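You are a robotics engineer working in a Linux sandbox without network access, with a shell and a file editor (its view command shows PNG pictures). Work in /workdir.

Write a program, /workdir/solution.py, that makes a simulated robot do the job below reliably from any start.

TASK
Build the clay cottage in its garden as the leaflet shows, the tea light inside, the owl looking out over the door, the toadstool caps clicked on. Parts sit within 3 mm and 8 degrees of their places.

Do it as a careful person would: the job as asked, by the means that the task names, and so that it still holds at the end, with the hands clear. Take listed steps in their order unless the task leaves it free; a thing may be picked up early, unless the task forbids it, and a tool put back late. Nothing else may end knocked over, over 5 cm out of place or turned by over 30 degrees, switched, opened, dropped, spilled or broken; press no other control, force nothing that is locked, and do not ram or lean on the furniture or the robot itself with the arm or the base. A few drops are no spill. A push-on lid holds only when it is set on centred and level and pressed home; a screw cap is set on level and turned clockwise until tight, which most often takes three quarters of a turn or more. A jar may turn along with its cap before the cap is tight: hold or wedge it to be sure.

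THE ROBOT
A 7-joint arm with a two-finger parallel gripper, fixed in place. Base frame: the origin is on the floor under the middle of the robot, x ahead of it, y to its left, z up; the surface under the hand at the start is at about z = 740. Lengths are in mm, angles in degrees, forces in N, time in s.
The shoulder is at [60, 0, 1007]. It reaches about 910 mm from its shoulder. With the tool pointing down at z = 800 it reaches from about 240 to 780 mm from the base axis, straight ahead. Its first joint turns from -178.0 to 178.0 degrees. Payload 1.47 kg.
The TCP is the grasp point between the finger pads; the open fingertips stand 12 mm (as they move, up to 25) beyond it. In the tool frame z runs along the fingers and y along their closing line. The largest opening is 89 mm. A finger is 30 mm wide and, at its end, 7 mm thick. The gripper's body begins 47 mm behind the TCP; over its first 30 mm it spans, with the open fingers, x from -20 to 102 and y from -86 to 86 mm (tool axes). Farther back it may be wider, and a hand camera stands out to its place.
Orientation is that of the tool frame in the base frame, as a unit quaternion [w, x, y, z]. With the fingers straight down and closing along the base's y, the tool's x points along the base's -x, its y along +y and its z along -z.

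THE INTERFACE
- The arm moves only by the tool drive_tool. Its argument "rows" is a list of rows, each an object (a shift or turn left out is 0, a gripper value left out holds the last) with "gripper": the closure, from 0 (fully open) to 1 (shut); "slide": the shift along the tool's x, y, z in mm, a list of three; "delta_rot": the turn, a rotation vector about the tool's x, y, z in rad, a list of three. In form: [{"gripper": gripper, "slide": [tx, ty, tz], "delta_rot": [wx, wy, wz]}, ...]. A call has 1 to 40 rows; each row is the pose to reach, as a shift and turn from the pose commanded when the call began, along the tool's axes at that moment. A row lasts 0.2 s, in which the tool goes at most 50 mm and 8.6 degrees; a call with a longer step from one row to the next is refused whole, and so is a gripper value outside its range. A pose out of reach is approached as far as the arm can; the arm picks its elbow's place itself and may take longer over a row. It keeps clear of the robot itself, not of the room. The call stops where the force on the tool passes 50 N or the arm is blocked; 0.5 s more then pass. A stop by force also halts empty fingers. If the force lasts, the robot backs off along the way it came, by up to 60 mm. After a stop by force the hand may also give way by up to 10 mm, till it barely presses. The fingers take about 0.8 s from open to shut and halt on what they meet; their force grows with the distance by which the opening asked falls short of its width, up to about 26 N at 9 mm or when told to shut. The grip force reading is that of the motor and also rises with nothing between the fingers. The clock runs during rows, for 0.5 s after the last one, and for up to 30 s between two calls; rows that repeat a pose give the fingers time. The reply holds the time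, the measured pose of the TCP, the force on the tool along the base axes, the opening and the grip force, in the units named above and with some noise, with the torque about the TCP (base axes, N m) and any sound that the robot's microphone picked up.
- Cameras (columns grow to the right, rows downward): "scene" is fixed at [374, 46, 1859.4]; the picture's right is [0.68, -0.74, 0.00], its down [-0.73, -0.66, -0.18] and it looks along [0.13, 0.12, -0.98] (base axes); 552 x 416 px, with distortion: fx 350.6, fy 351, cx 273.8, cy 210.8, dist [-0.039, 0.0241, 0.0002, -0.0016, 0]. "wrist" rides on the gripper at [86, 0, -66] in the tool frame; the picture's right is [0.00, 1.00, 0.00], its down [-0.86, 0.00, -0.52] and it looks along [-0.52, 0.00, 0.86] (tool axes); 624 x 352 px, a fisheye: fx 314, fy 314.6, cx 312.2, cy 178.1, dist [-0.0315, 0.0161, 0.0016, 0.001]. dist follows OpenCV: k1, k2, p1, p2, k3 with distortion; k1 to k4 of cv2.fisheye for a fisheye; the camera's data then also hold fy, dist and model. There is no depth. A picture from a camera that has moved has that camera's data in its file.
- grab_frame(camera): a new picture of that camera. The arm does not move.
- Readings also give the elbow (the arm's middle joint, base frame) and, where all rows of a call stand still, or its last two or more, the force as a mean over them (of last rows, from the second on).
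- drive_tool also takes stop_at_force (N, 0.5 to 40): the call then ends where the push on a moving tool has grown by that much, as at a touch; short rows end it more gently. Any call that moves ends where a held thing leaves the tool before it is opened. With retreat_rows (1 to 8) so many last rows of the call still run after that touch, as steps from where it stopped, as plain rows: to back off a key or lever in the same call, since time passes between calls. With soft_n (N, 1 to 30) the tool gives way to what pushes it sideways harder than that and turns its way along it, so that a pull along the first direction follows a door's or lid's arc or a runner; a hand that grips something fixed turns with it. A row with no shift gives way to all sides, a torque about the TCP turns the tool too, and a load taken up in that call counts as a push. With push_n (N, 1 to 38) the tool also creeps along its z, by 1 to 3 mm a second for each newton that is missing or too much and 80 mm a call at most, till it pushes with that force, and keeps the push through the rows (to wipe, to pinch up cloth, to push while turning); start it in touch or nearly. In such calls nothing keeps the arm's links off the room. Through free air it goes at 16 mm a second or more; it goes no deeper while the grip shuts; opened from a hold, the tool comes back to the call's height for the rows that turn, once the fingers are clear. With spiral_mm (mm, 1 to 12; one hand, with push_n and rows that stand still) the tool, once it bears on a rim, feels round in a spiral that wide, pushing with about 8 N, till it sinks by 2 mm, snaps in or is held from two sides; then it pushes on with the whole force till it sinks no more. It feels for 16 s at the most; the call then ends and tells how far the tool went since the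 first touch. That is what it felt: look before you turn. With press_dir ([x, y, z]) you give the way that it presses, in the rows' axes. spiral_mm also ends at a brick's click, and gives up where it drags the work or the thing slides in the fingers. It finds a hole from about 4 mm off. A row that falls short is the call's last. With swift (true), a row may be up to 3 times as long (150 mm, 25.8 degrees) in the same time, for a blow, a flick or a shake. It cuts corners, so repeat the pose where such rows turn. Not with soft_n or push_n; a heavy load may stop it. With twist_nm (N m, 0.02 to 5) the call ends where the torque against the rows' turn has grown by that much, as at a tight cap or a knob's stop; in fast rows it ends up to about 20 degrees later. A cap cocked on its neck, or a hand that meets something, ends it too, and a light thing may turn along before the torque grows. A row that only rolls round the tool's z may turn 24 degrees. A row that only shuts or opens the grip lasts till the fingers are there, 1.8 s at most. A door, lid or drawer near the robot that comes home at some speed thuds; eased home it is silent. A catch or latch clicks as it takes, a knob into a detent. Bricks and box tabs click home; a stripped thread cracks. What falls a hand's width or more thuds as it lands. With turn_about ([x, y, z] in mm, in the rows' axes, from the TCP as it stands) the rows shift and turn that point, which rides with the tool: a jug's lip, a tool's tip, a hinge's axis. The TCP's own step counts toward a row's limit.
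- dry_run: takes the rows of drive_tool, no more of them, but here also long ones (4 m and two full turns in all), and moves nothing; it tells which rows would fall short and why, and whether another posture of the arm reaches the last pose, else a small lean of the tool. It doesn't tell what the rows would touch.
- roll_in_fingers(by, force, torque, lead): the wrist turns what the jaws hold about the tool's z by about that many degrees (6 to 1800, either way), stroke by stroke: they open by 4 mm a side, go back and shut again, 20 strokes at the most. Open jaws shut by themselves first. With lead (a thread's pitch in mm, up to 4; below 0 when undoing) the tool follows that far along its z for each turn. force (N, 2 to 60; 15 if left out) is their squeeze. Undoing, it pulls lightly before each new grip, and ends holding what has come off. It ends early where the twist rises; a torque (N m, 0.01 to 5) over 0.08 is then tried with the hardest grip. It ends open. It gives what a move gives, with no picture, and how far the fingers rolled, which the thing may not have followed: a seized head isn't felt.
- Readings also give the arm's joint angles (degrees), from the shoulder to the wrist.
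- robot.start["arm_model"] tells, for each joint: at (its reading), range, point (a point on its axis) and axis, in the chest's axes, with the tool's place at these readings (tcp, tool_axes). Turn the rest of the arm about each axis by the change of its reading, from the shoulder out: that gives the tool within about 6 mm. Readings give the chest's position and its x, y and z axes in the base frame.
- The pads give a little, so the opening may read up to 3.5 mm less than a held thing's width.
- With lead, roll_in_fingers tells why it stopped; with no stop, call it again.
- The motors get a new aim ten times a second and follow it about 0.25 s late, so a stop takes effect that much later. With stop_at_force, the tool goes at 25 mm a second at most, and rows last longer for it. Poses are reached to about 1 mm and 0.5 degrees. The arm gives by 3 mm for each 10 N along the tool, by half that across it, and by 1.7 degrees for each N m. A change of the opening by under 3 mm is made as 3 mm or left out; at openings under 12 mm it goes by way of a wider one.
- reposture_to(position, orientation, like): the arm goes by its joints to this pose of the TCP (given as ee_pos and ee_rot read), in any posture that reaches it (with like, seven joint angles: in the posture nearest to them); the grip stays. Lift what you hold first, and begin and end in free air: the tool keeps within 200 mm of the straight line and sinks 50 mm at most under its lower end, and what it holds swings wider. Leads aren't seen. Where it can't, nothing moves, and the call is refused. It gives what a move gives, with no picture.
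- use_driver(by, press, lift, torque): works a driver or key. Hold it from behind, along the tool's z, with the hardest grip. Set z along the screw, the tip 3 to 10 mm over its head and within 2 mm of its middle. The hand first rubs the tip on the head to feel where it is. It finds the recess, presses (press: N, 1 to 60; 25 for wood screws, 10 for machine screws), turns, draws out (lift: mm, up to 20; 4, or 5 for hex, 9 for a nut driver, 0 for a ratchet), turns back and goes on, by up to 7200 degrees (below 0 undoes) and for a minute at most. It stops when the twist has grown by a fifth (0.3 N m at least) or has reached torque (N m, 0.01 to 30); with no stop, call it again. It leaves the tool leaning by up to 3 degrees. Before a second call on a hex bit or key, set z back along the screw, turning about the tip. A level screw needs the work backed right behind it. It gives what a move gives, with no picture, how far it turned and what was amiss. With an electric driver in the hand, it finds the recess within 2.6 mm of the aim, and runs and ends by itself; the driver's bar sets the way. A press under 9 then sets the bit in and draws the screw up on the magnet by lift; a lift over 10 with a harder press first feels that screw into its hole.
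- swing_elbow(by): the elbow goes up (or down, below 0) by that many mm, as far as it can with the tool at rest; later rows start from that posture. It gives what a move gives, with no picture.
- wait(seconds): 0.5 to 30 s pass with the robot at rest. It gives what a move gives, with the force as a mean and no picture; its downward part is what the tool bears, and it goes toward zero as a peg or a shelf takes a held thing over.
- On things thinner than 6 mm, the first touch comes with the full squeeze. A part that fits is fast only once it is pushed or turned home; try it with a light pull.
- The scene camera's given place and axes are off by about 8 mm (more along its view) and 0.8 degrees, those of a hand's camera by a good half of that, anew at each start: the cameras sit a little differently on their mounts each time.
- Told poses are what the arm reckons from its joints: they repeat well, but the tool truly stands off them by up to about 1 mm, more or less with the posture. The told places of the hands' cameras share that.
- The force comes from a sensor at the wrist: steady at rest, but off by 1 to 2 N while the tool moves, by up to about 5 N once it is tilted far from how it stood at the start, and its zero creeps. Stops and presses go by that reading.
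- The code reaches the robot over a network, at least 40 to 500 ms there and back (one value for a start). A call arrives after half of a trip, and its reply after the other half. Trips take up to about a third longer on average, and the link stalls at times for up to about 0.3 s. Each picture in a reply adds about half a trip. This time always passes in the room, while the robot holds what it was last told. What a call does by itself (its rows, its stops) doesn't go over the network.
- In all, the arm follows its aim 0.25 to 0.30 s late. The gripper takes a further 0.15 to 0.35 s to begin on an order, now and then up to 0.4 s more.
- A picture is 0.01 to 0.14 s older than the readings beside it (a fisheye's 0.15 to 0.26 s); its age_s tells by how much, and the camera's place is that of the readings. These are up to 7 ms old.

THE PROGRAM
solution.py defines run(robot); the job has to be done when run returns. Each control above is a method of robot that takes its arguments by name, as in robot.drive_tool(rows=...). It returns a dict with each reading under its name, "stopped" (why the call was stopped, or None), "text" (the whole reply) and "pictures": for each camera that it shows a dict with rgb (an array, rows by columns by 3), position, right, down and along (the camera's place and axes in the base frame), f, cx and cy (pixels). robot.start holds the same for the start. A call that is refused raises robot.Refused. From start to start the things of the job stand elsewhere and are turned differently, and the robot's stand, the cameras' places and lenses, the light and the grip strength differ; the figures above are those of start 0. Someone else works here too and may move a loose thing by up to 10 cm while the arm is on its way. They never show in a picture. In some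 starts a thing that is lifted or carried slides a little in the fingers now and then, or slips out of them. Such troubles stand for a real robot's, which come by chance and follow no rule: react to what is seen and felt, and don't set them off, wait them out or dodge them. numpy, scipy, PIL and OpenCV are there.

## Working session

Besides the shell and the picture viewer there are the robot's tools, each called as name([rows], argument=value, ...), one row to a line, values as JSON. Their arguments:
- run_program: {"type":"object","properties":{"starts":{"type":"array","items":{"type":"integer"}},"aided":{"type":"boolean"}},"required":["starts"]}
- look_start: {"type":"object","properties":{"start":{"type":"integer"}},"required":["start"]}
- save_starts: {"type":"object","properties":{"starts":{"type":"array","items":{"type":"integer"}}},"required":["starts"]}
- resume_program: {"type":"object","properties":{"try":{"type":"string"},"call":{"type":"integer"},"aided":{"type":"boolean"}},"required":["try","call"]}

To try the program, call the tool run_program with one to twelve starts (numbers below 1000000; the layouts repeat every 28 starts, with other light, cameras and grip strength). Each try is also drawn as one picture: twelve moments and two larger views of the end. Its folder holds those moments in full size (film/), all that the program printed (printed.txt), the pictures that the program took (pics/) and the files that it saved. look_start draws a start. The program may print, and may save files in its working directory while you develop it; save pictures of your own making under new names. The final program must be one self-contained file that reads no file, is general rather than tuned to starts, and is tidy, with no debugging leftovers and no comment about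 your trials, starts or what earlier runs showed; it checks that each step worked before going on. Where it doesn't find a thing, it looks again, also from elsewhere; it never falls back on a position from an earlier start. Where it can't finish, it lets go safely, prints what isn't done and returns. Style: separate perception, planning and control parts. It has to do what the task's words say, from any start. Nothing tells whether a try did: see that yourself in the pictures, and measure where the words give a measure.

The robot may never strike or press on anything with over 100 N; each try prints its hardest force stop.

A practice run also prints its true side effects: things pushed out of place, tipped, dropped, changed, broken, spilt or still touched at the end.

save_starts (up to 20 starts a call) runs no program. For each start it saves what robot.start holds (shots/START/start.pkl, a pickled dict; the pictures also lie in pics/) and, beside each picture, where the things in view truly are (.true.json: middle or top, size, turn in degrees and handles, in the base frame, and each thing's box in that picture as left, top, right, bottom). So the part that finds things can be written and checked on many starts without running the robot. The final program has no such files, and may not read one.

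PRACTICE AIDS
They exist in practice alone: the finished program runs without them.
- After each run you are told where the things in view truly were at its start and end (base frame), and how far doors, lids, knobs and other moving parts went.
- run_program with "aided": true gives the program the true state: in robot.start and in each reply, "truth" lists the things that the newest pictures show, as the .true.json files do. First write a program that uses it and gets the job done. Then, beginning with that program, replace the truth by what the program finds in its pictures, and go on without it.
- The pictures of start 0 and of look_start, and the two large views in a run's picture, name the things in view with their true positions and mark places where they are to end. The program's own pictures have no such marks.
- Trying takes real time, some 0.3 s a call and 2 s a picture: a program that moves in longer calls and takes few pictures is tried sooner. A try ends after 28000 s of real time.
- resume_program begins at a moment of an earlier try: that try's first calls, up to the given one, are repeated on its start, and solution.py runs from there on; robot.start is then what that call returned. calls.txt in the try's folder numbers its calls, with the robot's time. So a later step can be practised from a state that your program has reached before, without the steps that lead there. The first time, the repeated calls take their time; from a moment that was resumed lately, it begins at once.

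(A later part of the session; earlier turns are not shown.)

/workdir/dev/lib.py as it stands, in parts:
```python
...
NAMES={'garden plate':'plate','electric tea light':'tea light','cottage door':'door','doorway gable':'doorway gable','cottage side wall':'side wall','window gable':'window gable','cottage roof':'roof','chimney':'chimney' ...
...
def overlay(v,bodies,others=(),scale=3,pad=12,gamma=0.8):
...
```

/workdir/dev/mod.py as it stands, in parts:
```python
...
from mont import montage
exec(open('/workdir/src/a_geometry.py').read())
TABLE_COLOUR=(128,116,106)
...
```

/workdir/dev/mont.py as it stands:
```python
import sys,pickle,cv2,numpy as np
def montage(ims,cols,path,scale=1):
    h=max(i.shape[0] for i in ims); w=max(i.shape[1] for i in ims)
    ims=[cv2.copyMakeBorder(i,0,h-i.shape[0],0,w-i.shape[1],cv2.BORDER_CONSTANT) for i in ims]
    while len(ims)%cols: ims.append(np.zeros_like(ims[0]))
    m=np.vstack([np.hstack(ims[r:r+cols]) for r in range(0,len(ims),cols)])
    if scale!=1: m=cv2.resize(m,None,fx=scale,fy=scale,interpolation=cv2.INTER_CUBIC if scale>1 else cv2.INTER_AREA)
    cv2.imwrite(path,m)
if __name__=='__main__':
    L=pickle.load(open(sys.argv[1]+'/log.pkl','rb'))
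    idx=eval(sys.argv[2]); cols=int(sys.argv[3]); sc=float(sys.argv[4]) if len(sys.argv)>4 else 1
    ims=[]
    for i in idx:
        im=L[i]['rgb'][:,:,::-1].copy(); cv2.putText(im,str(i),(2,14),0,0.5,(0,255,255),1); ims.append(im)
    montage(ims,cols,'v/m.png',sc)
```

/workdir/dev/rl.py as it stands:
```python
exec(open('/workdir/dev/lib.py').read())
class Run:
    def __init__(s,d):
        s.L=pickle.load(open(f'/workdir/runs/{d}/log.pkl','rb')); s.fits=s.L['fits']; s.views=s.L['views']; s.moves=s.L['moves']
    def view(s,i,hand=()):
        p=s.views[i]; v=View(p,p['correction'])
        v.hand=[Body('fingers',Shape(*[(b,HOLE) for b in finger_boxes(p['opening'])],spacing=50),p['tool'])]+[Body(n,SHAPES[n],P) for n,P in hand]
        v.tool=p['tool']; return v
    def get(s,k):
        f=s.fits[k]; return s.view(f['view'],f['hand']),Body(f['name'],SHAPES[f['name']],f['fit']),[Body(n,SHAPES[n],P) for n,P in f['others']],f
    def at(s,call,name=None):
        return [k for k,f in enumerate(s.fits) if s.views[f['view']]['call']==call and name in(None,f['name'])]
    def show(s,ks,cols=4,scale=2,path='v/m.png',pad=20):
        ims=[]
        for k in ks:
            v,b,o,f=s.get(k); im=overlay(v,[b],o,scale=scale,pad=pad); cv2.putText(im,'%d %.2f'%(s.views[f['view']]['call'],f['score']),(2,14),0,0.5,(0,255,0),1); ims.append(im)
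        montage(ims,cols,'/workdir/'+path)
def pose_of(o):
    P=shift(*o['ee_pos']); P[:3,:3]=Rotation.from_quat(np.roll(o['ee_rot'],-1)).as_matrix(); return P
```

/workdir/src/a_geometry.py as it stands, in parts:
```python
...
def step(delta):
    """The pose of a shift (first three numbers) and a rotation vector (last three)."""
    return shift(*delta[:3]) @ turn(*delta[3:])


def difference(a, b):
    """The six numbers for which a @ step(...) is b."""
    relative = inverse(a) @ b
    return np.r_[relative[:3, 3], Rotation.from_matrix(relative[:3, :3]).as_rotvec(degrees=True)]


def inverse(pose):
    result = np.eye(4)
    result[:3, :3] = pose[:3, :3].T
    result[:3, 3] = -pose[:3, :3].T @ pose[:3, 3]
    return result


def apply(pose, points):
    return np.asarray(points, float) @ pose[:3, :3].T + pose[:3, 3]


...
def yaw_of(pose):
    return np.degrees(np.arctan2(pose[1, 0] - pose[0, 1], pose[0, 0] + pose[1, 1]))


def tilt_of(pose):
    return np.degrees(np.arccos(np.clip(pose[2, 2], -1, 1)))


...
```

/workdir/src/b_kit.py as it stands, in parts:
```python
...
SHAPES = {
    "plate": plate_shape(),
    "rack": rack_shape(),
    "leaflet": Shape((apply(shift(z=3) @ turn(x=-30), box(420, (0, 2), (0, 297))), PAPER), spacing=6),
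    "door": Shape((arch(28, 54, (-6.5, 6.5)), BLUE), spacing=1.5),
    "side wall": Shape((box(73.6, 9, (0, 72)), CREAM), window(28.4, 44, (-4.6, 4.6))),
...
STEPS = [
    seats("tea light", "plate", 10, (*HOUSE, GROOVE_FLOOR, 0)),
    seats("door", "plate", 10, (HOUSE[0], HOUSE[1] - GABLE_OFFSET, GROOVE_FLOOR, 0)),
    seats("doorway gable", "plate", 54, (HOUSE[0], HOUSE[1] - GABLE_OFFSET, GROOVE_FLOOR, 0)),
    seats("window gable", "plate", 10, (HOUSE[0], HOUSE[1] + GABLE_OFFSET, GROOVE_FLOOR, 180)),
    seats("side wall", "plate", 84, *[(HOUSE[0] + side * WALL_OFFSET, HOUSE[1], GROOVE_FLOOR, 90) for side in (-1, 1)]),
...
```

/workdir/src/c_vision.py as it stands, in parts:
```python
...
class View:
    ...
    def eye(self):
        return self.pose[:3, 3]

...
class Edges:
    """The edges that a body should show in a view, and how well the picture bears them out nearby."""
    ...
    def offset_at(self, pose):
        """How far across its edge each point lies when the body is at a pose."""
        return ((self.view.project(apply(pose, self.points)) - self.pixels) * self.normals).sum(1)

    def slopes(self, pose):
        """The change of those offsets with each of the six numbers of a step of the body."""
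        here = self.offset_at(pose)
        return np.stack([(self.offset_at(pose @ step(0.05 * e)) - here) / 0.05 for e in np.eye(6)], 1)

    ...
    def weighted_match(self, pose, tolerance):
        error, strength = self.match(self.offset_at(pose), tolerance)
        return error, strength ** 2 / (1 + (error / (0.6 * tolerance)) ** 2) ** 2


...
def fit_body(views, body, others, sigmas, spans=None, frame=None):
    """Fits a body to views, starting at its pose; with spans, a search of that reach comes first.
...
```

View /workdir/runs/009_start7/film.png

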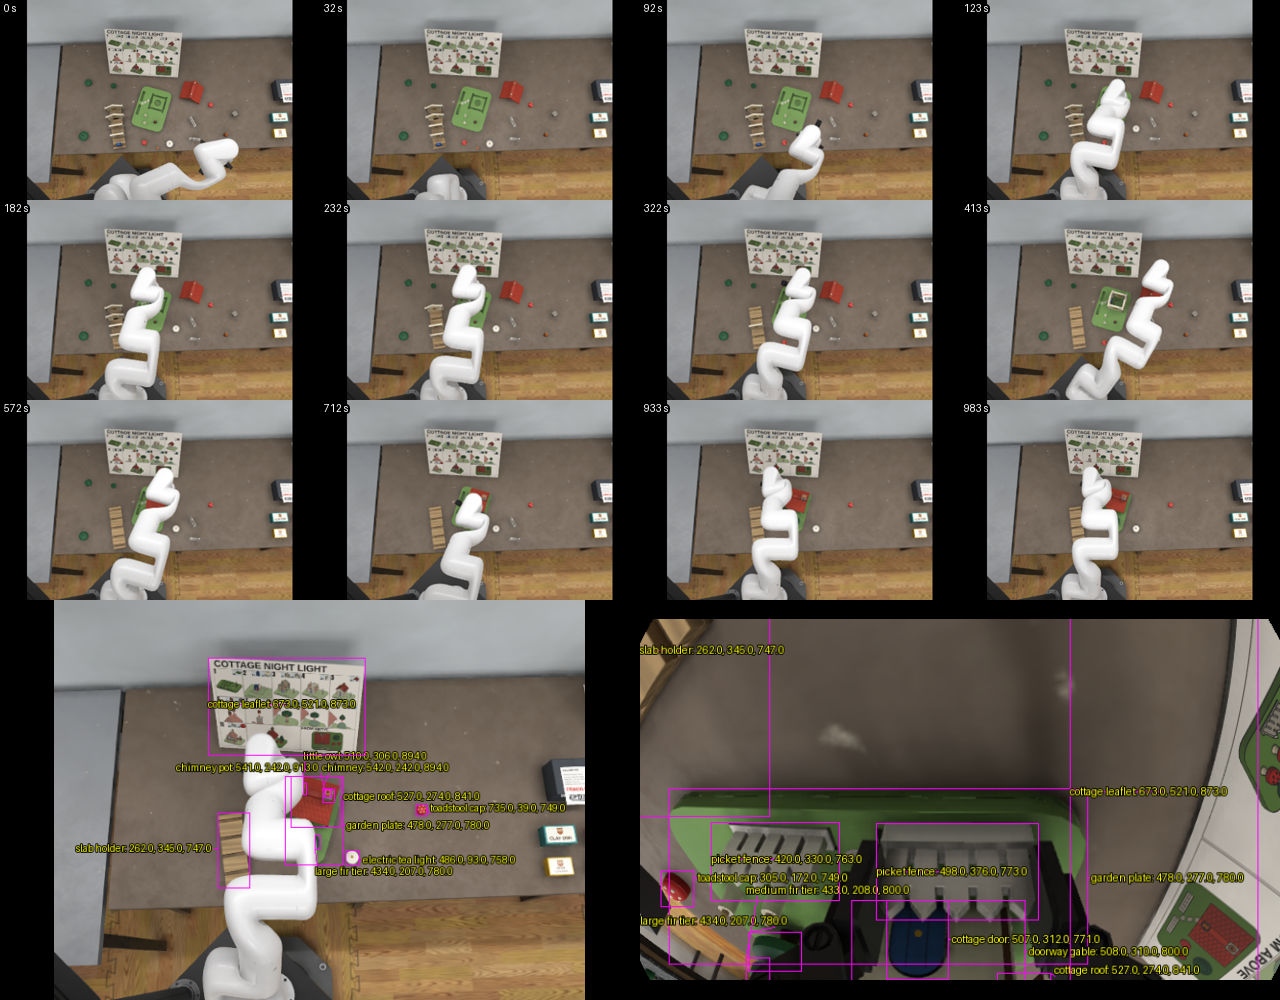

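```bash
cd /workdir && tail -n +161 runs/009_start7/notes.txt | cut -c1-200 | head -32; head -1 runs/009_start7/notes.txt; cat > dev/q3.py <<'E'
exec(open('/workdir/dev/rl.py').read())
R=Run('009_start7')
ims=[]
for c in (32,41,300,329,341):
    ks=R.at(c); v=R.get(ks[0])[0]
    B=[R.get(k)[1] for k in ks]
    ims.append(overlay(v,B[:2],R.get(ks[-1])[2],scale=1.3,pad=1000))
montage(ims,2,'/workdir/v/m.png')
E
python3 dev/q3.py
```

```text
[341] refit fence [ 0.93  0.3  -0.2   0.    0.22 -0.  ] 0.44 314
[341] refit plate [-0.31 -0.2  -0.01  0.    0.   -0.  ] 0.27 11
[343] lower [0. 0. 0.] [-0.4   0.16 10.65 -0.14  0.08 -0.07] [-0.1 -0.1  0.6] stopped in row 10
[345] lower [ 0.2 -0.2  0. ] [ 0.04 -0.18 10.65 -0.14  0.08 -0.07] [ 0.  -0.1  0.7] stopped in row 10
[347] lower [0.4 0.4 0. ] [ 0.08  0.87 10.43 -0.14  0.08 -0.07] [-0.6 -0.2  0.6] stopped in row 10
[349] lower [0.6 0.  0. ] [ 1.26 -0.45 10.65 -0.14  0.08 -0.07] [-0.2 -0.1  0.4] stopped in row 10
[351] lower [0.6 0.2 0. ] [ 0.47  0.67 10.43 -0.14  0.08 -0.07] [-0.4  0.   1. ] stopped in row 10
[353] lower [ 0.4 -0.2  0. ] [-0.06 -0.61 10.44 -0.14  0.08 -0.07] [0.  0.  0.4] stopped in row 10
[355] lower [0.6 0.  0. ] [ 0.04 -0.42 10.54 -0.14  0.08 -0.07] [-0.4 -0.4  0.5] stopped in row 10
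[357] lower [0.6 0.  0. ] [ 0.38 -0.48 10.44 -0.14  0.08 -0.07] [-0.1  0.   0.4] stopped in row 10
[359] lower [0.4  0.2  0.25] [ 0.29 -0.19 10.43 -0.15  0.04  0.5 ] [0.  0.  0.7] stopped in row 10
[361] lower [-1.  -0.2  0. ] [-1.09  0.35 10.43 -0.24  0.02 -0.08] [-0.2 -0.2  0.1] stopped in row 10
[363] lower [-1.  -0.4  0. ] [-1.23 -0.89 10.54 -0.24  0.02 -0.08] [0.  0.  0.5] stopped in row 10
[365] lower [ 0.6   0.2  -0.25] [ 0.48 -0.05 10.22 -0.14  0.08 -0.07] [0.1 0.2 0.4] stopped in row 10
[367] lower [ 0.  -1.2  0. ] [-0.2  -1.38 10.33 -0.15  0.07 -0.01] [-0.3 -0.1  0.4] stopped in row 10
[369] lower [-1.   -0.2   0.25] [-1.37 -0.46 10.22 -0.25 -0.02  0.49] [-0.2 -0.2  1. ] stopped in row 10
[371] lower [-0.6   0.8   0.25] [-1.37  0.73 10.54 -0.25 -0.02  0.49] [-0.4  0.   0.4] stopped in row 10
[373] lower [-0.6   1.    0.25] [-0.98  0.77 10.22 -0.25 -0.02  0.49] [-0.2 -0.2  0.7] stopped in row 10
[375] lower [ 0.6 -1.2  0. ] [ 0.7  -1.56 10.12 -0.18 -0.08 -0.08] [-0.4 -0.3  0.8] stopped in row 10
[377] lower [-0.8  -0.2  -0.25] [-1.21 -0.46 10.54 -0.18 -0.08 -0.08] [-0.1  0.   0.7] stopped in row 11
[379] lower [1.2  0.4  0.25] [ 1.78  0.03 10.54 -0.19 -0.12  0.49] [-0.1  0.   0.2] stopped in row 10
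[381] lower [0.2 0.4 0.5] [-0.12  0.89 10.54 -0.19 -0.12  0.49] [-0.3 -0.1  0.6] stopped in row 10
[383] lower [1.2 0.4 0. ] [ 1.38  0.71 10.43 -0.18 -0.08 -0.08] [-0.5 -0.1  0.5] stopped in row 10
[385] lower [ 0.6  -1.    0.25] [ 0.86 -1.52 10.12 -0.19 -0.12  0.49] [0.  0.1 0.5] stopped in row 10
[387] lower [-0.4   1.4  -0.25] [-0.97  1.85 10.12 -0.09 -0.02 -0.08] [-0.1  0.1  0.7] stopped in row 11
[389] lower [ 0.6  -1.   -0.25] [ 1.09 -2.24 10.43 -0.18 -0.08 -0.08] [-0.1 -0.1  0.5] stopped in row 10
[391] lower [ 0.6  -1.   -0.25] [ 0.21 -1.14 10.12 -0.09 -0.02 -0.08] [-0.3  0.   0.6] stopped in row 10
[391] Traceback (most recent call last):
  File "solution.py", line 1422, in run
    _run(_Spy(robot))
    ~~~~^^^^^^^^^^^^^
  File "solution.py", line 1382, in run
[29] calibration [ 2.24  2.   -5.57 -0.19 -0.26 -0.23] [478.46 276.12 739.99] -153.20137100917844
```

View /workdir/v/m.png

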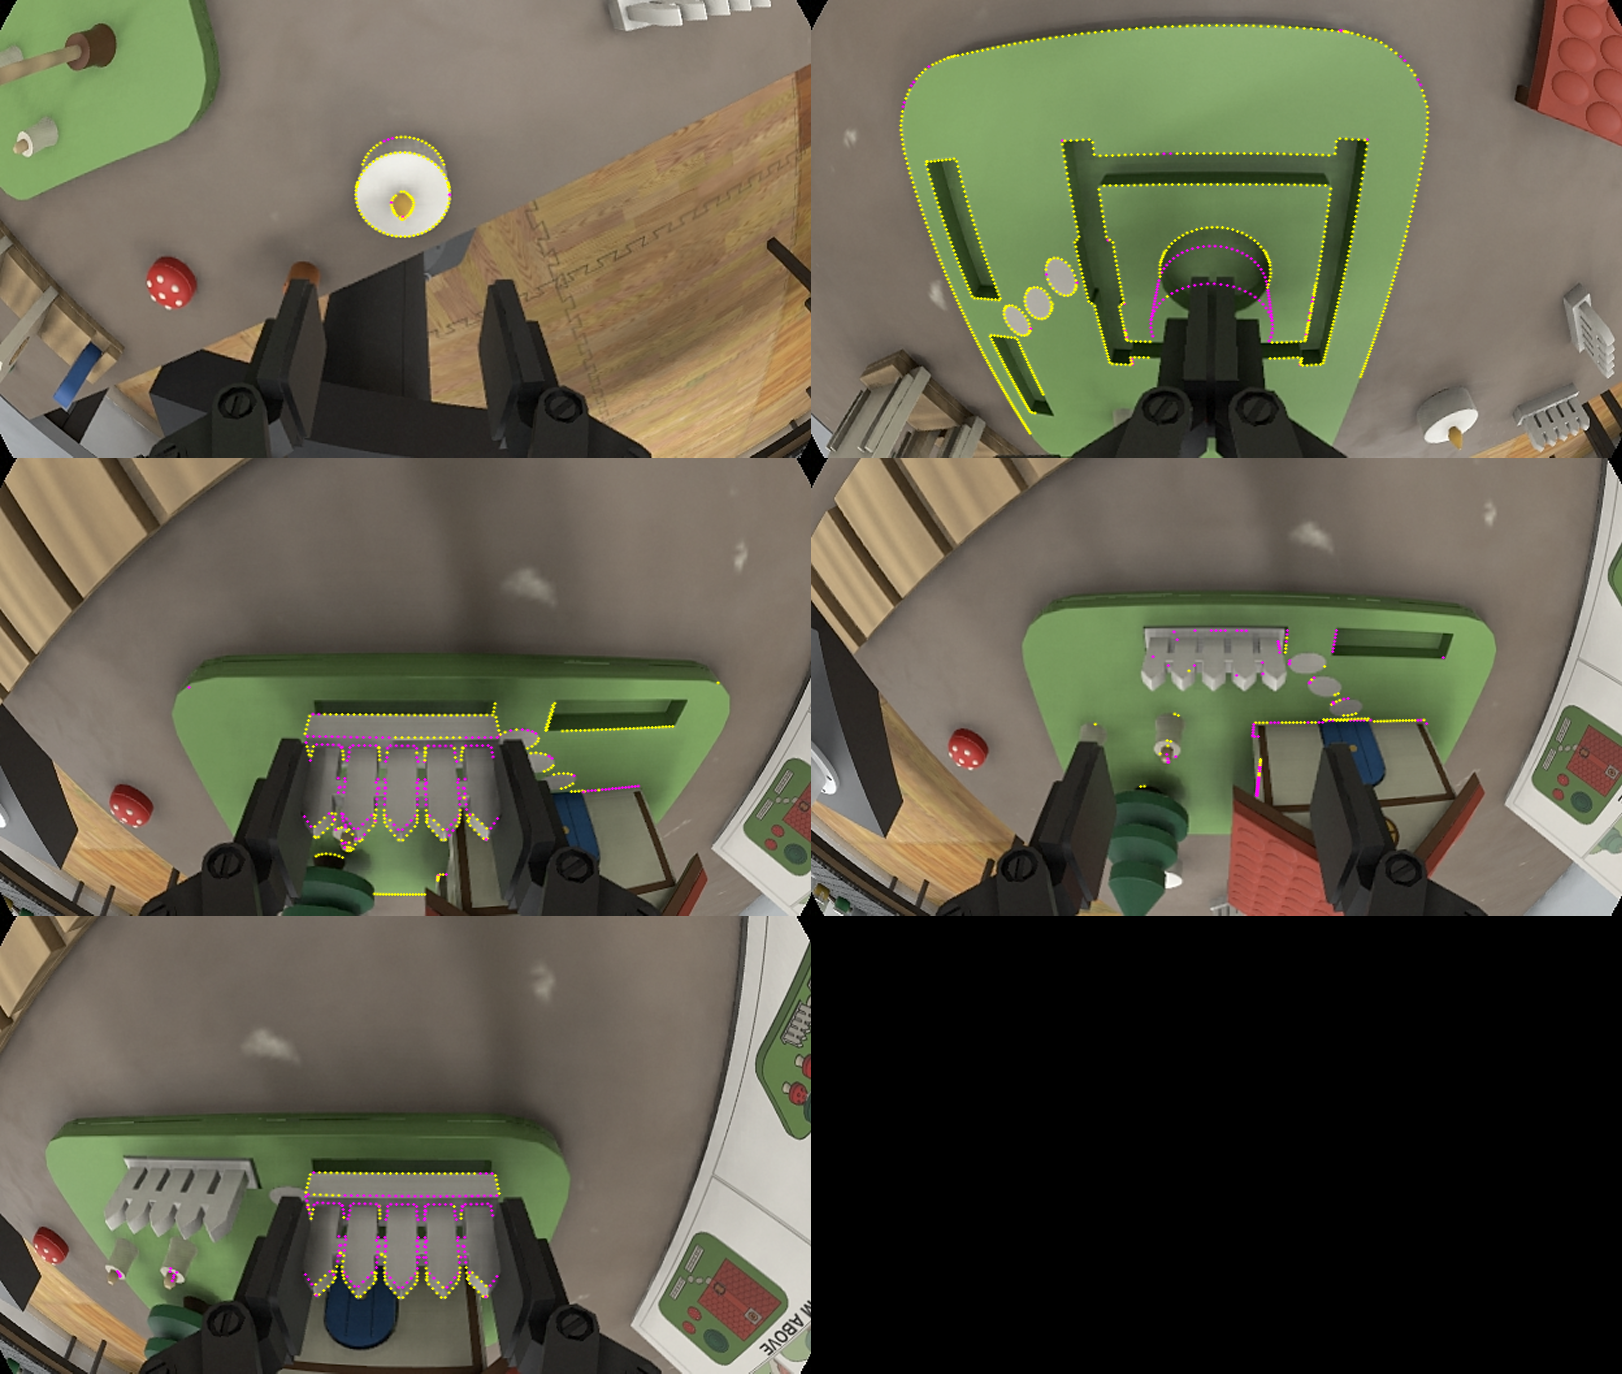

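```bash
cd /workdir && python3 - <<'E'
s=open('src/a_geometry.py').read()
a=s.index('def inverse(pose):'); b=s.index('def apply(')
s=s[:a]+'def inverse(pose):\n    return np.linalg.inv(pose)\n\n\n'+s[b:]
open('src/a_geometry.py','w').write(s)
E
cat > dev/q4.py <<'E'
exec(open('/workdir/dev/rl.py').read())
R=Run('009_start7')
for f in R.fits:
    if f['name']=='plate' and R.views[f['view']]['call']>200: print(R.views[f['view']]['call'],np.abs(f['fit'][:3,:3].T@f['fit'][:3,:3]-np.eye(3)).max())
ks=[k for k,f in enumerate(R.fits) if f['name']=='plate' and 30<R.views[f['view']]['call']<230]
D=[R.get(k) for k in ks]
corr=R.views[-1]['correction']; pose=D[0][1].pose
print(difference(np.eye(4),corr))
for it in range(4):
    N=np.diag(1/np.array([8,8,8,.8,.8,.8,30,30,5,.3,.3,10])**2); g=np.zeros(12)
    for v,b,o,f in D:
        v.pose=v.told@corr
        e=Edges(v,b.at(pose),o,5,pose); er,w=e.weighted_match(pose,1.5); w*=30/len(e)
        moved=[v.pose@step(-0.05*x)@inverse(v.pose)@pose for x in np.eye(6)]
        S=np.c_[np.stack([e.offset_at(m)/0.05 for m in moved],1),e.slopes(pose)]
        N+=S.T@(S*w[:,None]); g+=S.T@(w*er)
    d=np.linalg.solve(N,g); corr=corr@step(d[:6]); pose=pose@step(d[6:])
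    print(difference(np.eye(4),corr),pose[:3,3],yaw_of(pose),tilt_of(pose))
for c in (156,165,172,232,241,249,194,203,210):
    for k in R.at(c):
        v,b,o,f=R.get(k)
        if b.name=='plate': continue
        T=v.tool.copy(); T[:3,3]=b.middle
        ft=fit_body([v],b.at(f['pose']),o,(3,3,3,2,2,2),None,T)
        print(c,b.name,difference(T,ft.pose@inverse(f['pose'])@T),round(ft.score,2)); break
R.show([R.at(c)[0] for c in (165,241,203,80)],2,3)
E
python3 dev/q4.py
```

```text
203 1.9893260261305556e-07
210 5.969525276317e-07
222 1.7907946878725767e-06
229 5.372579354290252e-06
241 1.611503989362717e-05
249 4.834766559080883e-05
262 0.00014504263054870847
269 0.00043523089025176986
282 0.0013060027910407612
289 0.00392226572623966
300 0.011810737400065996
329 0.0358585280532524
341 0.1115796149131667
[ 2.24  2.   -5.57 -0.19 -0.26 -0.23]
[ 2.29  1.82 -5.36 -0.22 -0.26 -0.2 ] [478.48 276.   739.91] -153.2437774610302 0.08022236047829578
[ 2.3   1.78 -5.31 -0.22 -0.26 -0.19] [478.48 275.97 739.83] -153.25052117958538 0.10784624091386463
[ 2.29  1.78 -5.31 -0.23 -0.26 -0.19] [478.48 275.96 739.82] -153.25291843242184 0.11785137427257353
[ 2.29  1.78 -5.32 -0.23 -0.26 -0.19] [478.48 275.96 739.82] -153.25468082360143 0.12208141177020747
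156 roof [-0.08 -0.07 -0.43  0.04 -0.02  0.05] 0.67
165 roof [ 1.34  0.27 -0.4   0.08  0.07  0.05] 0.86
172 roof [-0.96 -0.12 -0.56  0.09 -0.07  0.07] 0.76
232 large tier [ 0.83  0.86 -1.38  0.12  0.53 -0.07] 0.97
241 large tier [ 1.6   0.22 -1.09 -0.09  0.78 -0.  ] 0.72
249 large tier [ 0.17  0.29 -1.37  0.33  0.29  0.2 ] 0.89
194 chimney [-0.59 -0.03 -0.15  0.07 -0.75  0.23] 0.74
203 chimney [ 0.68  0.27  0.39 -0.08 -0.01 -0.  ] 0.72
210 chimney [-1.34  0.19 -0.2   0.12  0.44  0.25] 0.88
```

View /workdir/v/m.png

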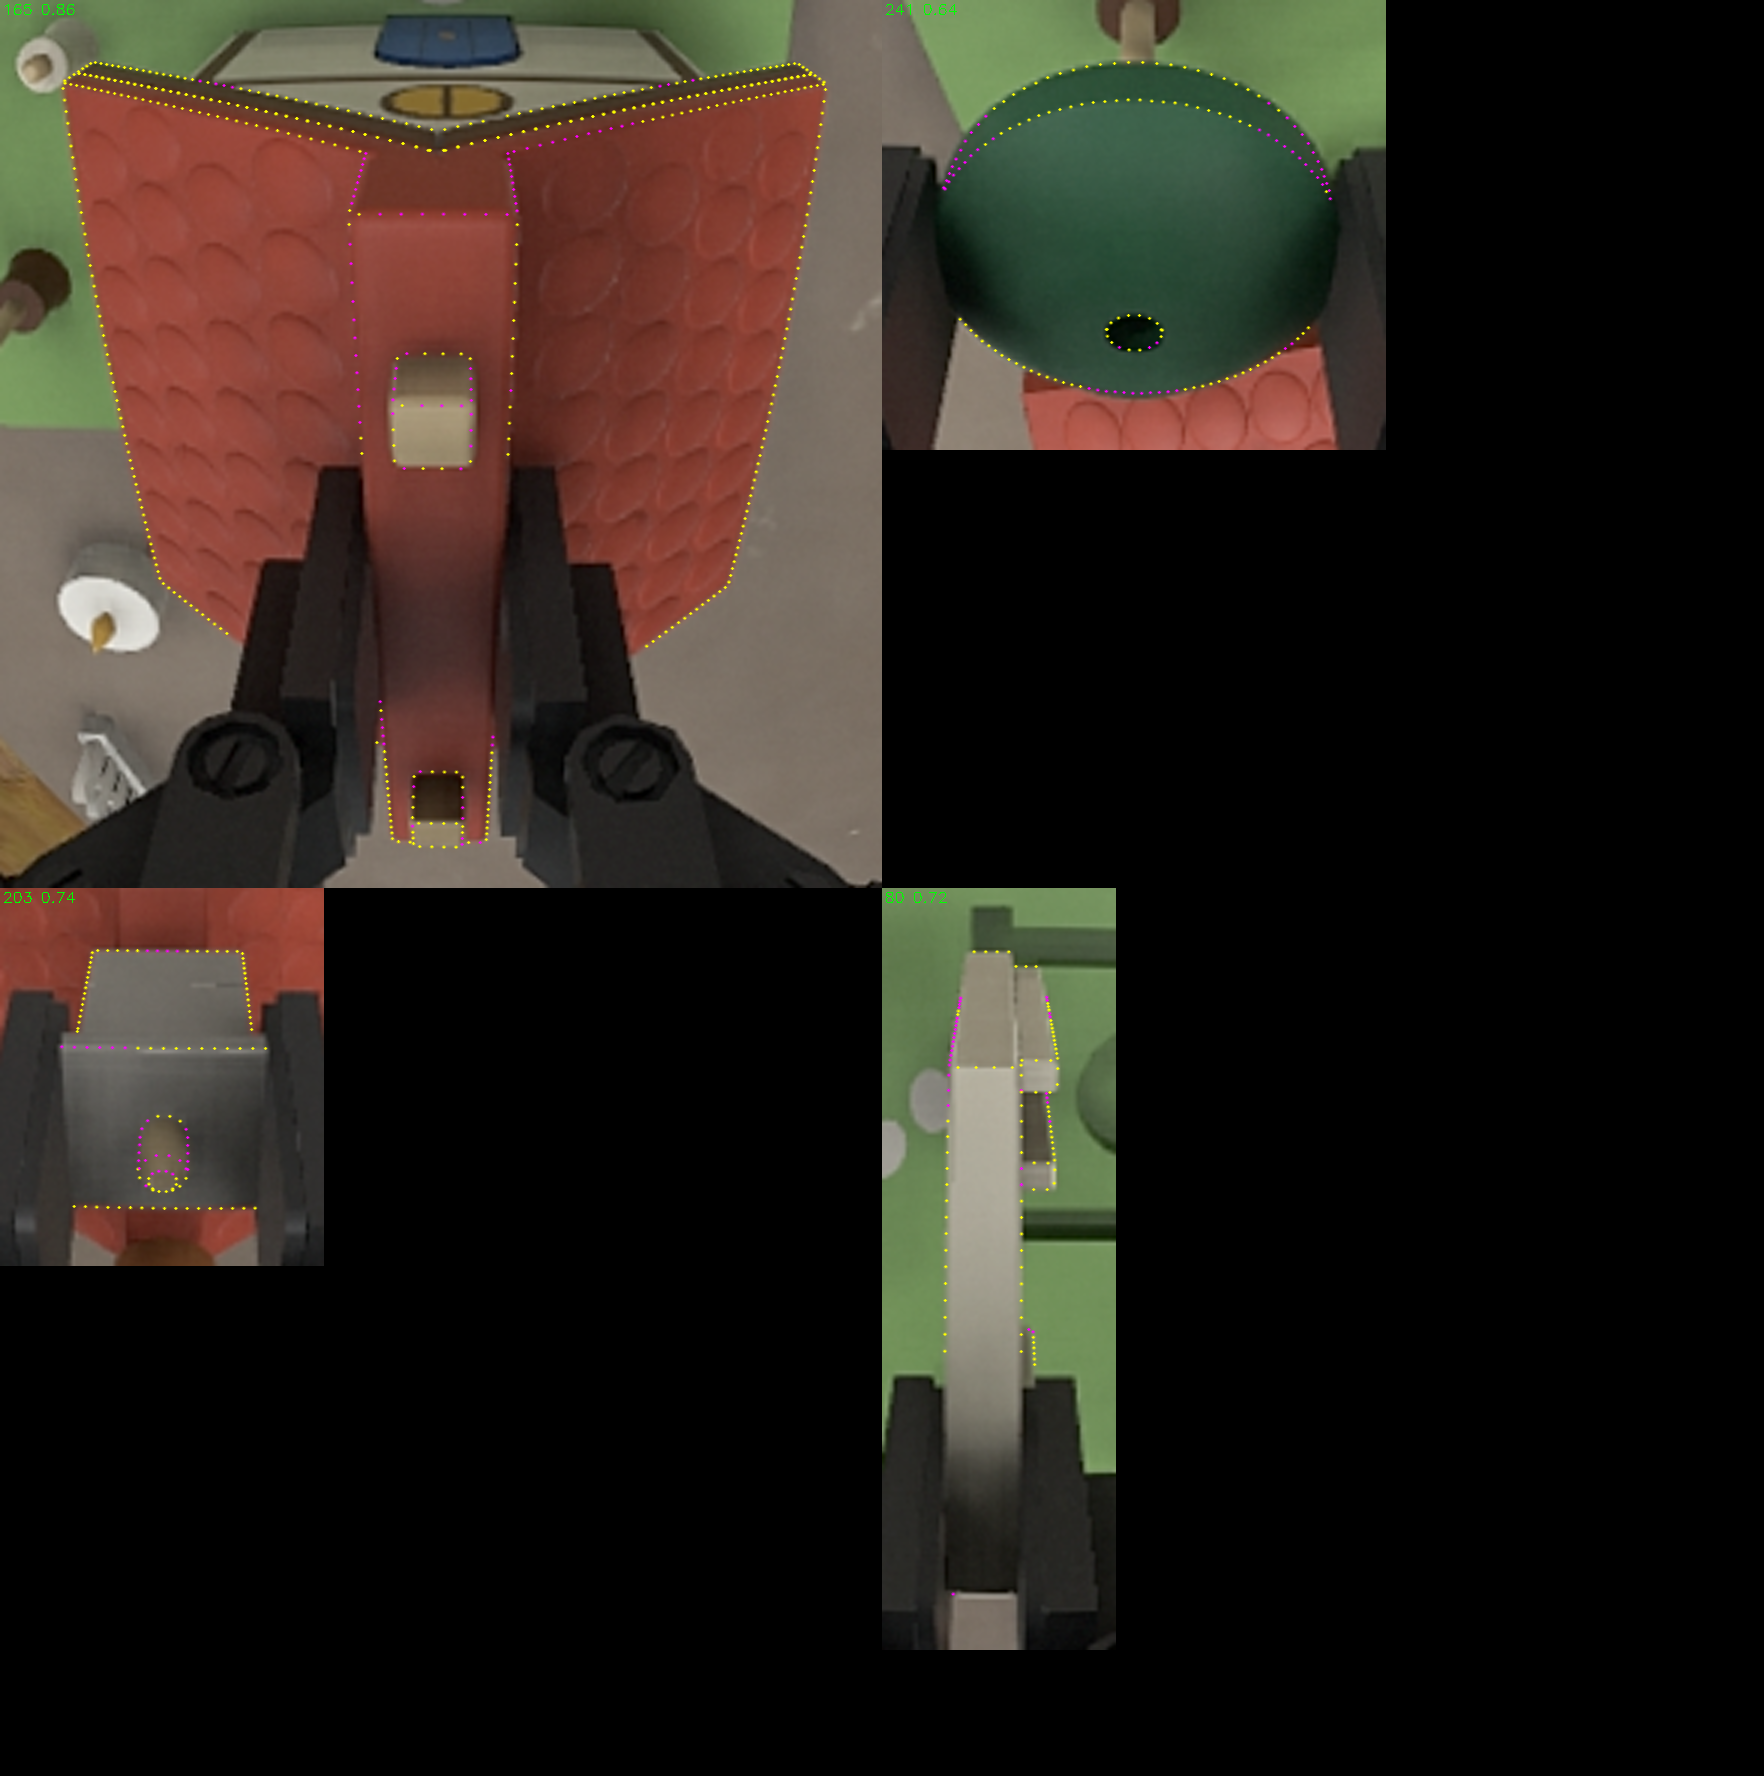

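```bash
cd /workdir && cat dev/mod.py; cat > dev/q5.py <<'E'
exec(open('/workdir/dev/rl.py').read())
R=Run('009_start7')
seen={}
for v in R.views:
    for t in v['truth'] or []: seen.setdefault(t['name'],[]).append(t)
for n,ts in seen.items():
    print(n,ts[0]); 
    if n in NAMES: print('     model',SHAPES[NAMES[n]].high-SHAPES[NAMES[n]].low,' last',ts[-1].get('centre'),ts[-1].get('foot_top_z'))
E
python3 dev/q5.py | cut -c1-330
```

```text
import pickle,sys,time
sys.path.insert(0,'/workdir/dev')
from mont import montage
exec(open('/workdir/src/a_geometry.py').read())
TABLE_COLOUR=(128,116,106)
exec(open('/workdir/src/c_vision.py').read())
np.set_printoptions(precision=2,suppress=True,linewidth=170)
MOUNT=np.eye(4); MOUNT[:3,:3]=Rotation.from_matrix(np.array([[0,1,0],[-0.8551,0,-0.5185],[-0.5185,0,0.8551]]).T).as_matrix(); MOUNT[:3,3]=86.5,0,-66.2
FING=Shape((box(36,(41,70),(-60,16)),(30,30,30)),(box(36,(-70,-41),(-60,16)),(30,30,30)))
def mkview(p,corr=np.eye(4)):
    v=View(p,corr); v.hand=[Body('f',FING,v.told@inverse(MOUNT))]; return v
def overlay(v,bodies,others=(),scale=3,pad=12,gamma=0.8):
    E=[Edges(v,b,[o for o in list(bodies)+list(others) if o is not b],5,most=3000) for b in bodies]
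    px=np.vstack([e.pixels for e in E])
    if not len(px): return np.zeros((10,10,3),np.uint8)
    lo=np.maximum(px.min(0)-pad,0).astype(int); hi=np.minimum(px.max(0)+pad,v.size).astype(int)
    im=(255*(v.rgb[lo[1]:hi[1],lo[0]:hi[0],::-1]/255)**gamma).astype(np.uint8)
    im=cv2.resize(im,None,fx=scale,fy=scale,interpolation=cv2.INTER_CUBIC)
    for e,b in zip(E,bodies):
        if not len(e): continue
        er,st=e.match(e.offset_at(b.pose),1.0)
        for p,a,s in zip(e.pixels,er,st):
            c=(0,255,255) if abs(a)<0.8 and s>0.4 else (255,0,255)
            cv2.circle(im,tuple((((p-lo+0.5)*scale-0.5)*16).astype(int)),14,c,-1,cv2.LINE_AA,4)
    return im
def bary(solids,spacing=2.0):
    out=[];off=0
    for pts,_ in solids:
        h=ConvexHull(pts); n=h.equations[:,:3]
        for f,c in enumerate(h.simplices):
            for k,o in enumerate(h.neighbors[f]):
                if o>f and n[f]@n[o]<0.9999:
                    ia,ib=np.delete(c,k); cnt=max(1,round(np.linalg.norm(pts[ia]-pts[ib])/spacing))
                    out+=[(ia+off,ib+off,(i+.5)/cnt) for i in range(cnt)]
        off+=len(pts)
    return np.array(out)
def fit_shape(build,par,free,groups,sig=(20,20,.01,.01,.01,10),tols=(3,2,2,1.5,1,1,1),cam=None,camsig=(6,6,6,.6,.6,.6)):
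    """groups: list of dict(views, pose, others); cam: index per group into list of corrections to optimise"""
    from scipy.spatial import cKDTree
    par=dict(par); nf=len(free); G=len(groups); nc=len(cam) if cam else 0
    for g in groups: g.setdefault('prior',g['pose'].copy())
    for tol in tols:
        sol=build(**par); sh=Shape(*sol); B=bary(sol); tree=cKDTree(sh.points)
        ia,ib,t=B[:,0].astype(int),B[:,1].astype(int),B[:,2:]
        dP=[]
        for k in free:
            q=dict(par); q[k]+=0.05; c=np.vstack([p for p,_ in build(**q)])-sh.corners; dP.append(c[ia]*(1-t)+c[ib]*t)
        n=nf+6*G+6*nc
        s=np.r_[np.ones(nf)*3,np.tile(sig,G),np.tile(camsig,nc)]; N=np.diag(1/s**2); b=np.zeros(n); res=[]
        for gi,g in enumerate(groups):
            b[nf+6*gi:nf+6*gi+6]+=difference(g['pose'],g['prior'])/np.array(sig)**2
            for v in g['views']:
                if cam: v.pose=v.told@cam[g['cam']]
                e=Edges(v,Body('',sh,g['pose']),g.get('others',[]),8,most=2000)
                if not len(e): continue
                er,w=e.weighted_match(g['pose'],tol); J=np.zeros((len(e),n)); idx=tree.query(e.points)[1]
                for k in range(nf): J[:,k]=((v.project(apply(g['pose'],e.points+dP[k][idx]))-e.pixels)*e.normals).sum(1)/0.05
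                J[:,nf+6*gi:nf+6*gi+6]=e.slopes(g['pose'])
                if cam:
                    c0=nf+6*G+6*g['cam']
                    J[:,c0:c0+6]=np.stack([e.offset_at(v.pose@step(-0.05*x)@inverse(v.pose)@g['pose'])/0.05 for x in np.eye(6)],1)
                N+=J.T@(J*w[:,None]); b+=J.T@(w*er); res.append((np.sqrt((w*er**2).sum()/w.sum()),np.mean(abs(er)<.8)))
        d=np.linalg.solve(N,b)
        for k,name in enumerate(free): par[name]+=d[k]
        for gi,g in enumerate(groups): g['pose']=g['pose']@step(d[nf+6*gi:nf+6*gi+6])
        for ci in range(nc): cam[ci]=cam[ci]@step(d[nf+6*G+6*ci:][:6])
    sd=np.sqrt(np.diag(np.linalg.inv(N)))*0.5
    print({k:round(float(par[k]),2) for k in par}); print(' weak:',[k for i,k in enumerate(free) if sd[i]>0.25],'rms,share',np.mean(res,0))
    for g in groups: print(' pose',g['pose'][:3,3],'%.2f'%yaw_of(g['pose']))
    return par,Shape(*build(**par))
L5=pickle.load(open('/workdir/runs/005_start20/log.pkl','rb'))
garden plate {'name': 'garden plate', 'centre': [478.0, 277.0, 780.0], 'size': [250.0, 184.0, 80.0], 'yaw': -153.0, 'tilt': 0, 'foot_top_z': [740.0, 820.0]}
     model [250. 184.  80.]  last [478.0, 277.0, 780.0] [740.0, 820.0]
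electric tea light {'name': 'electric tea light', 'centre': [397.0, 61.0, 758.0], 'size': [37.0, 37.0, 36.0], 'yaw': -124.0, 'tilt': 0, 'foot_top_z': [740.0, 776.0]}
     model [37. 37. 36.]  last [486.0, 93.0, 758.0] [740.0, 776.0]
cottage door {'name': 'cottage door', 'centre': [199.0, 263.0, 773.0], 'size': [28.0, 13.0, 54.0], 'yaw': -38.0, 'tilt': 0, 'foot_top_z': [746.0, 800.0]}
     model [28. 13. 54.]  last [507.0, 312.0, 771.0] [744.0, 798.0]
doorway gable {'name': 'doorway gable', 'centre': [295.0, 388.0, 802.0], 'size': [100.0, 14.0, 112.0], 'yaw': -38.0, 'tilt': 0, 'foot_top_z': [746.0, 858.0]}
     model [100.   13.9 112. ]  last [508.0, 310.0, 800.0] [744.0, 856.0]
cottage side wall {'name': 'cottage side wall', 'centre': [230.0, 304.0, 782.0], 'size': [74.0, 9.0, 72.0], 'yaw': -38.0, 'tilt': 0, 'foot_top_z': [746.0, 818.0]}
     model [73.6  9.2 72. ]  last [490.0, 257.0, 780.0] [744.0, 816.0]
window gable {'name': 'window gable', 'centre': [327.0, 430.0, 802.0], 'size': [100.0, 14.0, 112.0], 'yaw': -38.0, 'tilt': 0, 'foot_top_z': [746.0, 858.0]}
     model [100.   13.9 112. ]  last [544.0, 240.0, 800.0] [744.0, 856.0]
cottage roof {'name': 'cottage roof', 'centre': [714.0, 171.0, 783.0], 'size': [124.0, 109.0, 86.0], 'yaw': -65.0, 'tilt': 0, 'foot_top_z': [740.0, 826.0]}
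     model [124.  109.   85.3]  last [527.0, 274.0, 841.0] [798.0, 884.0]
chimney {'name': 'chimney', 'centre': [782.0, -99.0, 759.0], 'size': [26.0, 26.0, 39.0], 'yaw': -14.0, 'tilt': 0, 'foot_top_z': [740.0, 779.0]}
     model [26. 26. 39.]  last [542.0, 242.0, 894.0] [875.0, 914.0]
chimney pot {'name': 'chimney pot', 'centre': [333.0, 95.0, 748.0], 'size': [16.0, 16.0, 16.0], 'yaw': 43.0, 'tilt': 0, 'foot_top_z': [740.0, 756.0]}
     model [15.8  15.8  16.05]  last [541.0, 242.0, 913.0] [905.0, 921.0]
little owl {'name': 'little owl', 'centre': [654.0, -139.0, 759.0], 'size': [24.0, 22.0, 38.0], 'yaw': 100.0, 'tilt': 0, 'foot_top_z': [740.0, 778.0]}
     model [24.4  21.96 41.  ]  last [510.0, 306.0, 894.0] [875.0, 913.0]
large fir tier {'name': 'large fir tier', 'centre': [94.0, 452.0, 750.0], 'size': [54.0, 54.0, 20.0], 'yaw': -165.0, 'tilt': 0, 'foot_top_z': [740.0, 760.0]}
     model [54.   54.   20.05]  last [434.0, 207.0, 780.0] [770.0, 790.0]
medium fir tier {'name': 'medium fir tier', 'centre': [334.0, 674.0, 750.0], 'size': [44.0, 44.0, 20.0], 'yaw': 83.0, 'tilt': 0, 'foot_top_z': [740.0, 760.0]}
     model [44.   44.   20.05]  last [433.0, 208.0, 800.0] [790.0, 810.0]
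small fir tier {'name': 'small fir tier', 'centre': [425.0, 547.0, 757.0], 'size': [32.0, 32.0, 34.0], 'yaw': 76.0, 'tilt': 0, 'foot_top_z': [740.0, 774.0]}
     model [32.  32.  33.8]  last [434.0, 207.0, 827.0] [810.0, 844.0]
picket fence {'name': 'picket fence', 'centre': [514.0, -23.0, 759.0], 'size': [62.0, 14.0, 39.0], 'yaw': -52.0, 'tilt': 0, 'foot_top_z': [740.0, 779.0]}
     model [62.  14.  41.7]  last [496.0, 371.0, 781.0] [762.0, 801.0]
```

```bash
cd /workdir && cat > dev/q6.py <<'E'
exec(open('/workdir/dev/rl.py').read())
R=Run('009_start7')
ks=[k for k,f in enumerate(R.fits) if f['name']=='plate' and 30<R.views[f['view']]['call']<250]
seat={s.name:s for st in STEPS for s in st}
for name in ('door','doorway gable','window gable','roof'):
  print(name)
  for k in ks:
    v,pl,o,f=R.get(k)
    o=[x.at(pl.pose@inverse(f['pose'])@x.pose) if np.linalg.norm(x.middle-pl.middle)<140 else x for x in o]
    me=[x for x in o if x.name==name and np.linalg.norm(x.middle-pl.middle)<140]
    if not me: continue
    S=pl.pose@seat[name].pose
    ft=fit_body([v],me[0],[x for x in o if x is not me[0]]+[pl],(2,2,0.05,0.05,0.05,1))
    if ft.count>60: print('  ',R.views[f['view']]['call'],'eye',apply(inverse(S),v.eye).round(),difference(S,ft.pose)[[0,1,5]],round(ft.score,2),ft.count)
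E
python3 dev/q6.py
```

```text
door
   68 eye [-74.   3. 176.] [ 0.78  0.35 -0.01] 0.96 97
doorway gable
   88 eye [-94.   4. 245.] [ 0.2  -0.11 -0.05] 0.88 178
   100 eye [-86.  86. 202.] [ 0.45 -0.45 -0.38] 0.84 304
   107 eye [-93.  84. 245.] [ 0.21 -0.2  -0.31] 0.8 312
   119 eye [-41. -42. 249.] [-0.21 -0.21  0.03] 0.84 232
   129 eye [-41. -33. 208.] [-0.21 -0.15 -0.07] 0.78 231
   142 eye [ 42. 125. 247.] [ 0.37 -0.06 -0.25] 0.96 188
   153 eye [ 42. 117. 208.] [ 0.24 -0.78  0.2 ] 0.89 207
   165 eye [ -1. -46. 230.] [-0.34 -0.53  0.8 ] 0.7 98
window gable
   107 eye [ 93.  -0. 245.] [-0.35  0.36 -0.09] 0.9 176
   119 eye [ 41. 126. 249.] [-0.1   0.13  0.13] 0.85 171
   129 eye [ 41. 117. 208.] [-0.23 -0.17 -0.16] 0.79 207
   142 eye [-42. -41. 247.] [-0.45  0.25  0.17] 0.72 221
   153 eye [-42. -33. 208.] [-0.32  0.53  0.05] 0.72 220
   203 eye [ -4. -70. 273.] [ 0.66  0.76 -0.03] 0.49 76
roof
   172 eye [  -2. -102.  247.] [ 0.15  1.17 -0.05] 0.79 699
   184 eye [-86. -34. 198.] [ 0.26  0.94 -0.11] 0.73 425
   191 eye [-70. -33. 239.] [ 0.32  1.   -0.08] 0.78 483
   203 eye [  4. 112. 219.] [ 0.51  0.59 -0.  ] 0.8 481
   210 eye [  3.  87. 248.] [0.38 0.09 0.03] 0.8 518
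   222 eye [-86.  38. 223.] [0.19 0.85 0.16] 0.7 397
   229 eye [-63.  39. 245.] [0.41 0.91 0.24] 0.73 384
   241 eye [198.  -7. 126.] [ 0.25  1.42 -1.05] 0.89 74
   249 eye [184.  -4. 128.] [-0.65  0.37  0.05] 0.74 159
```

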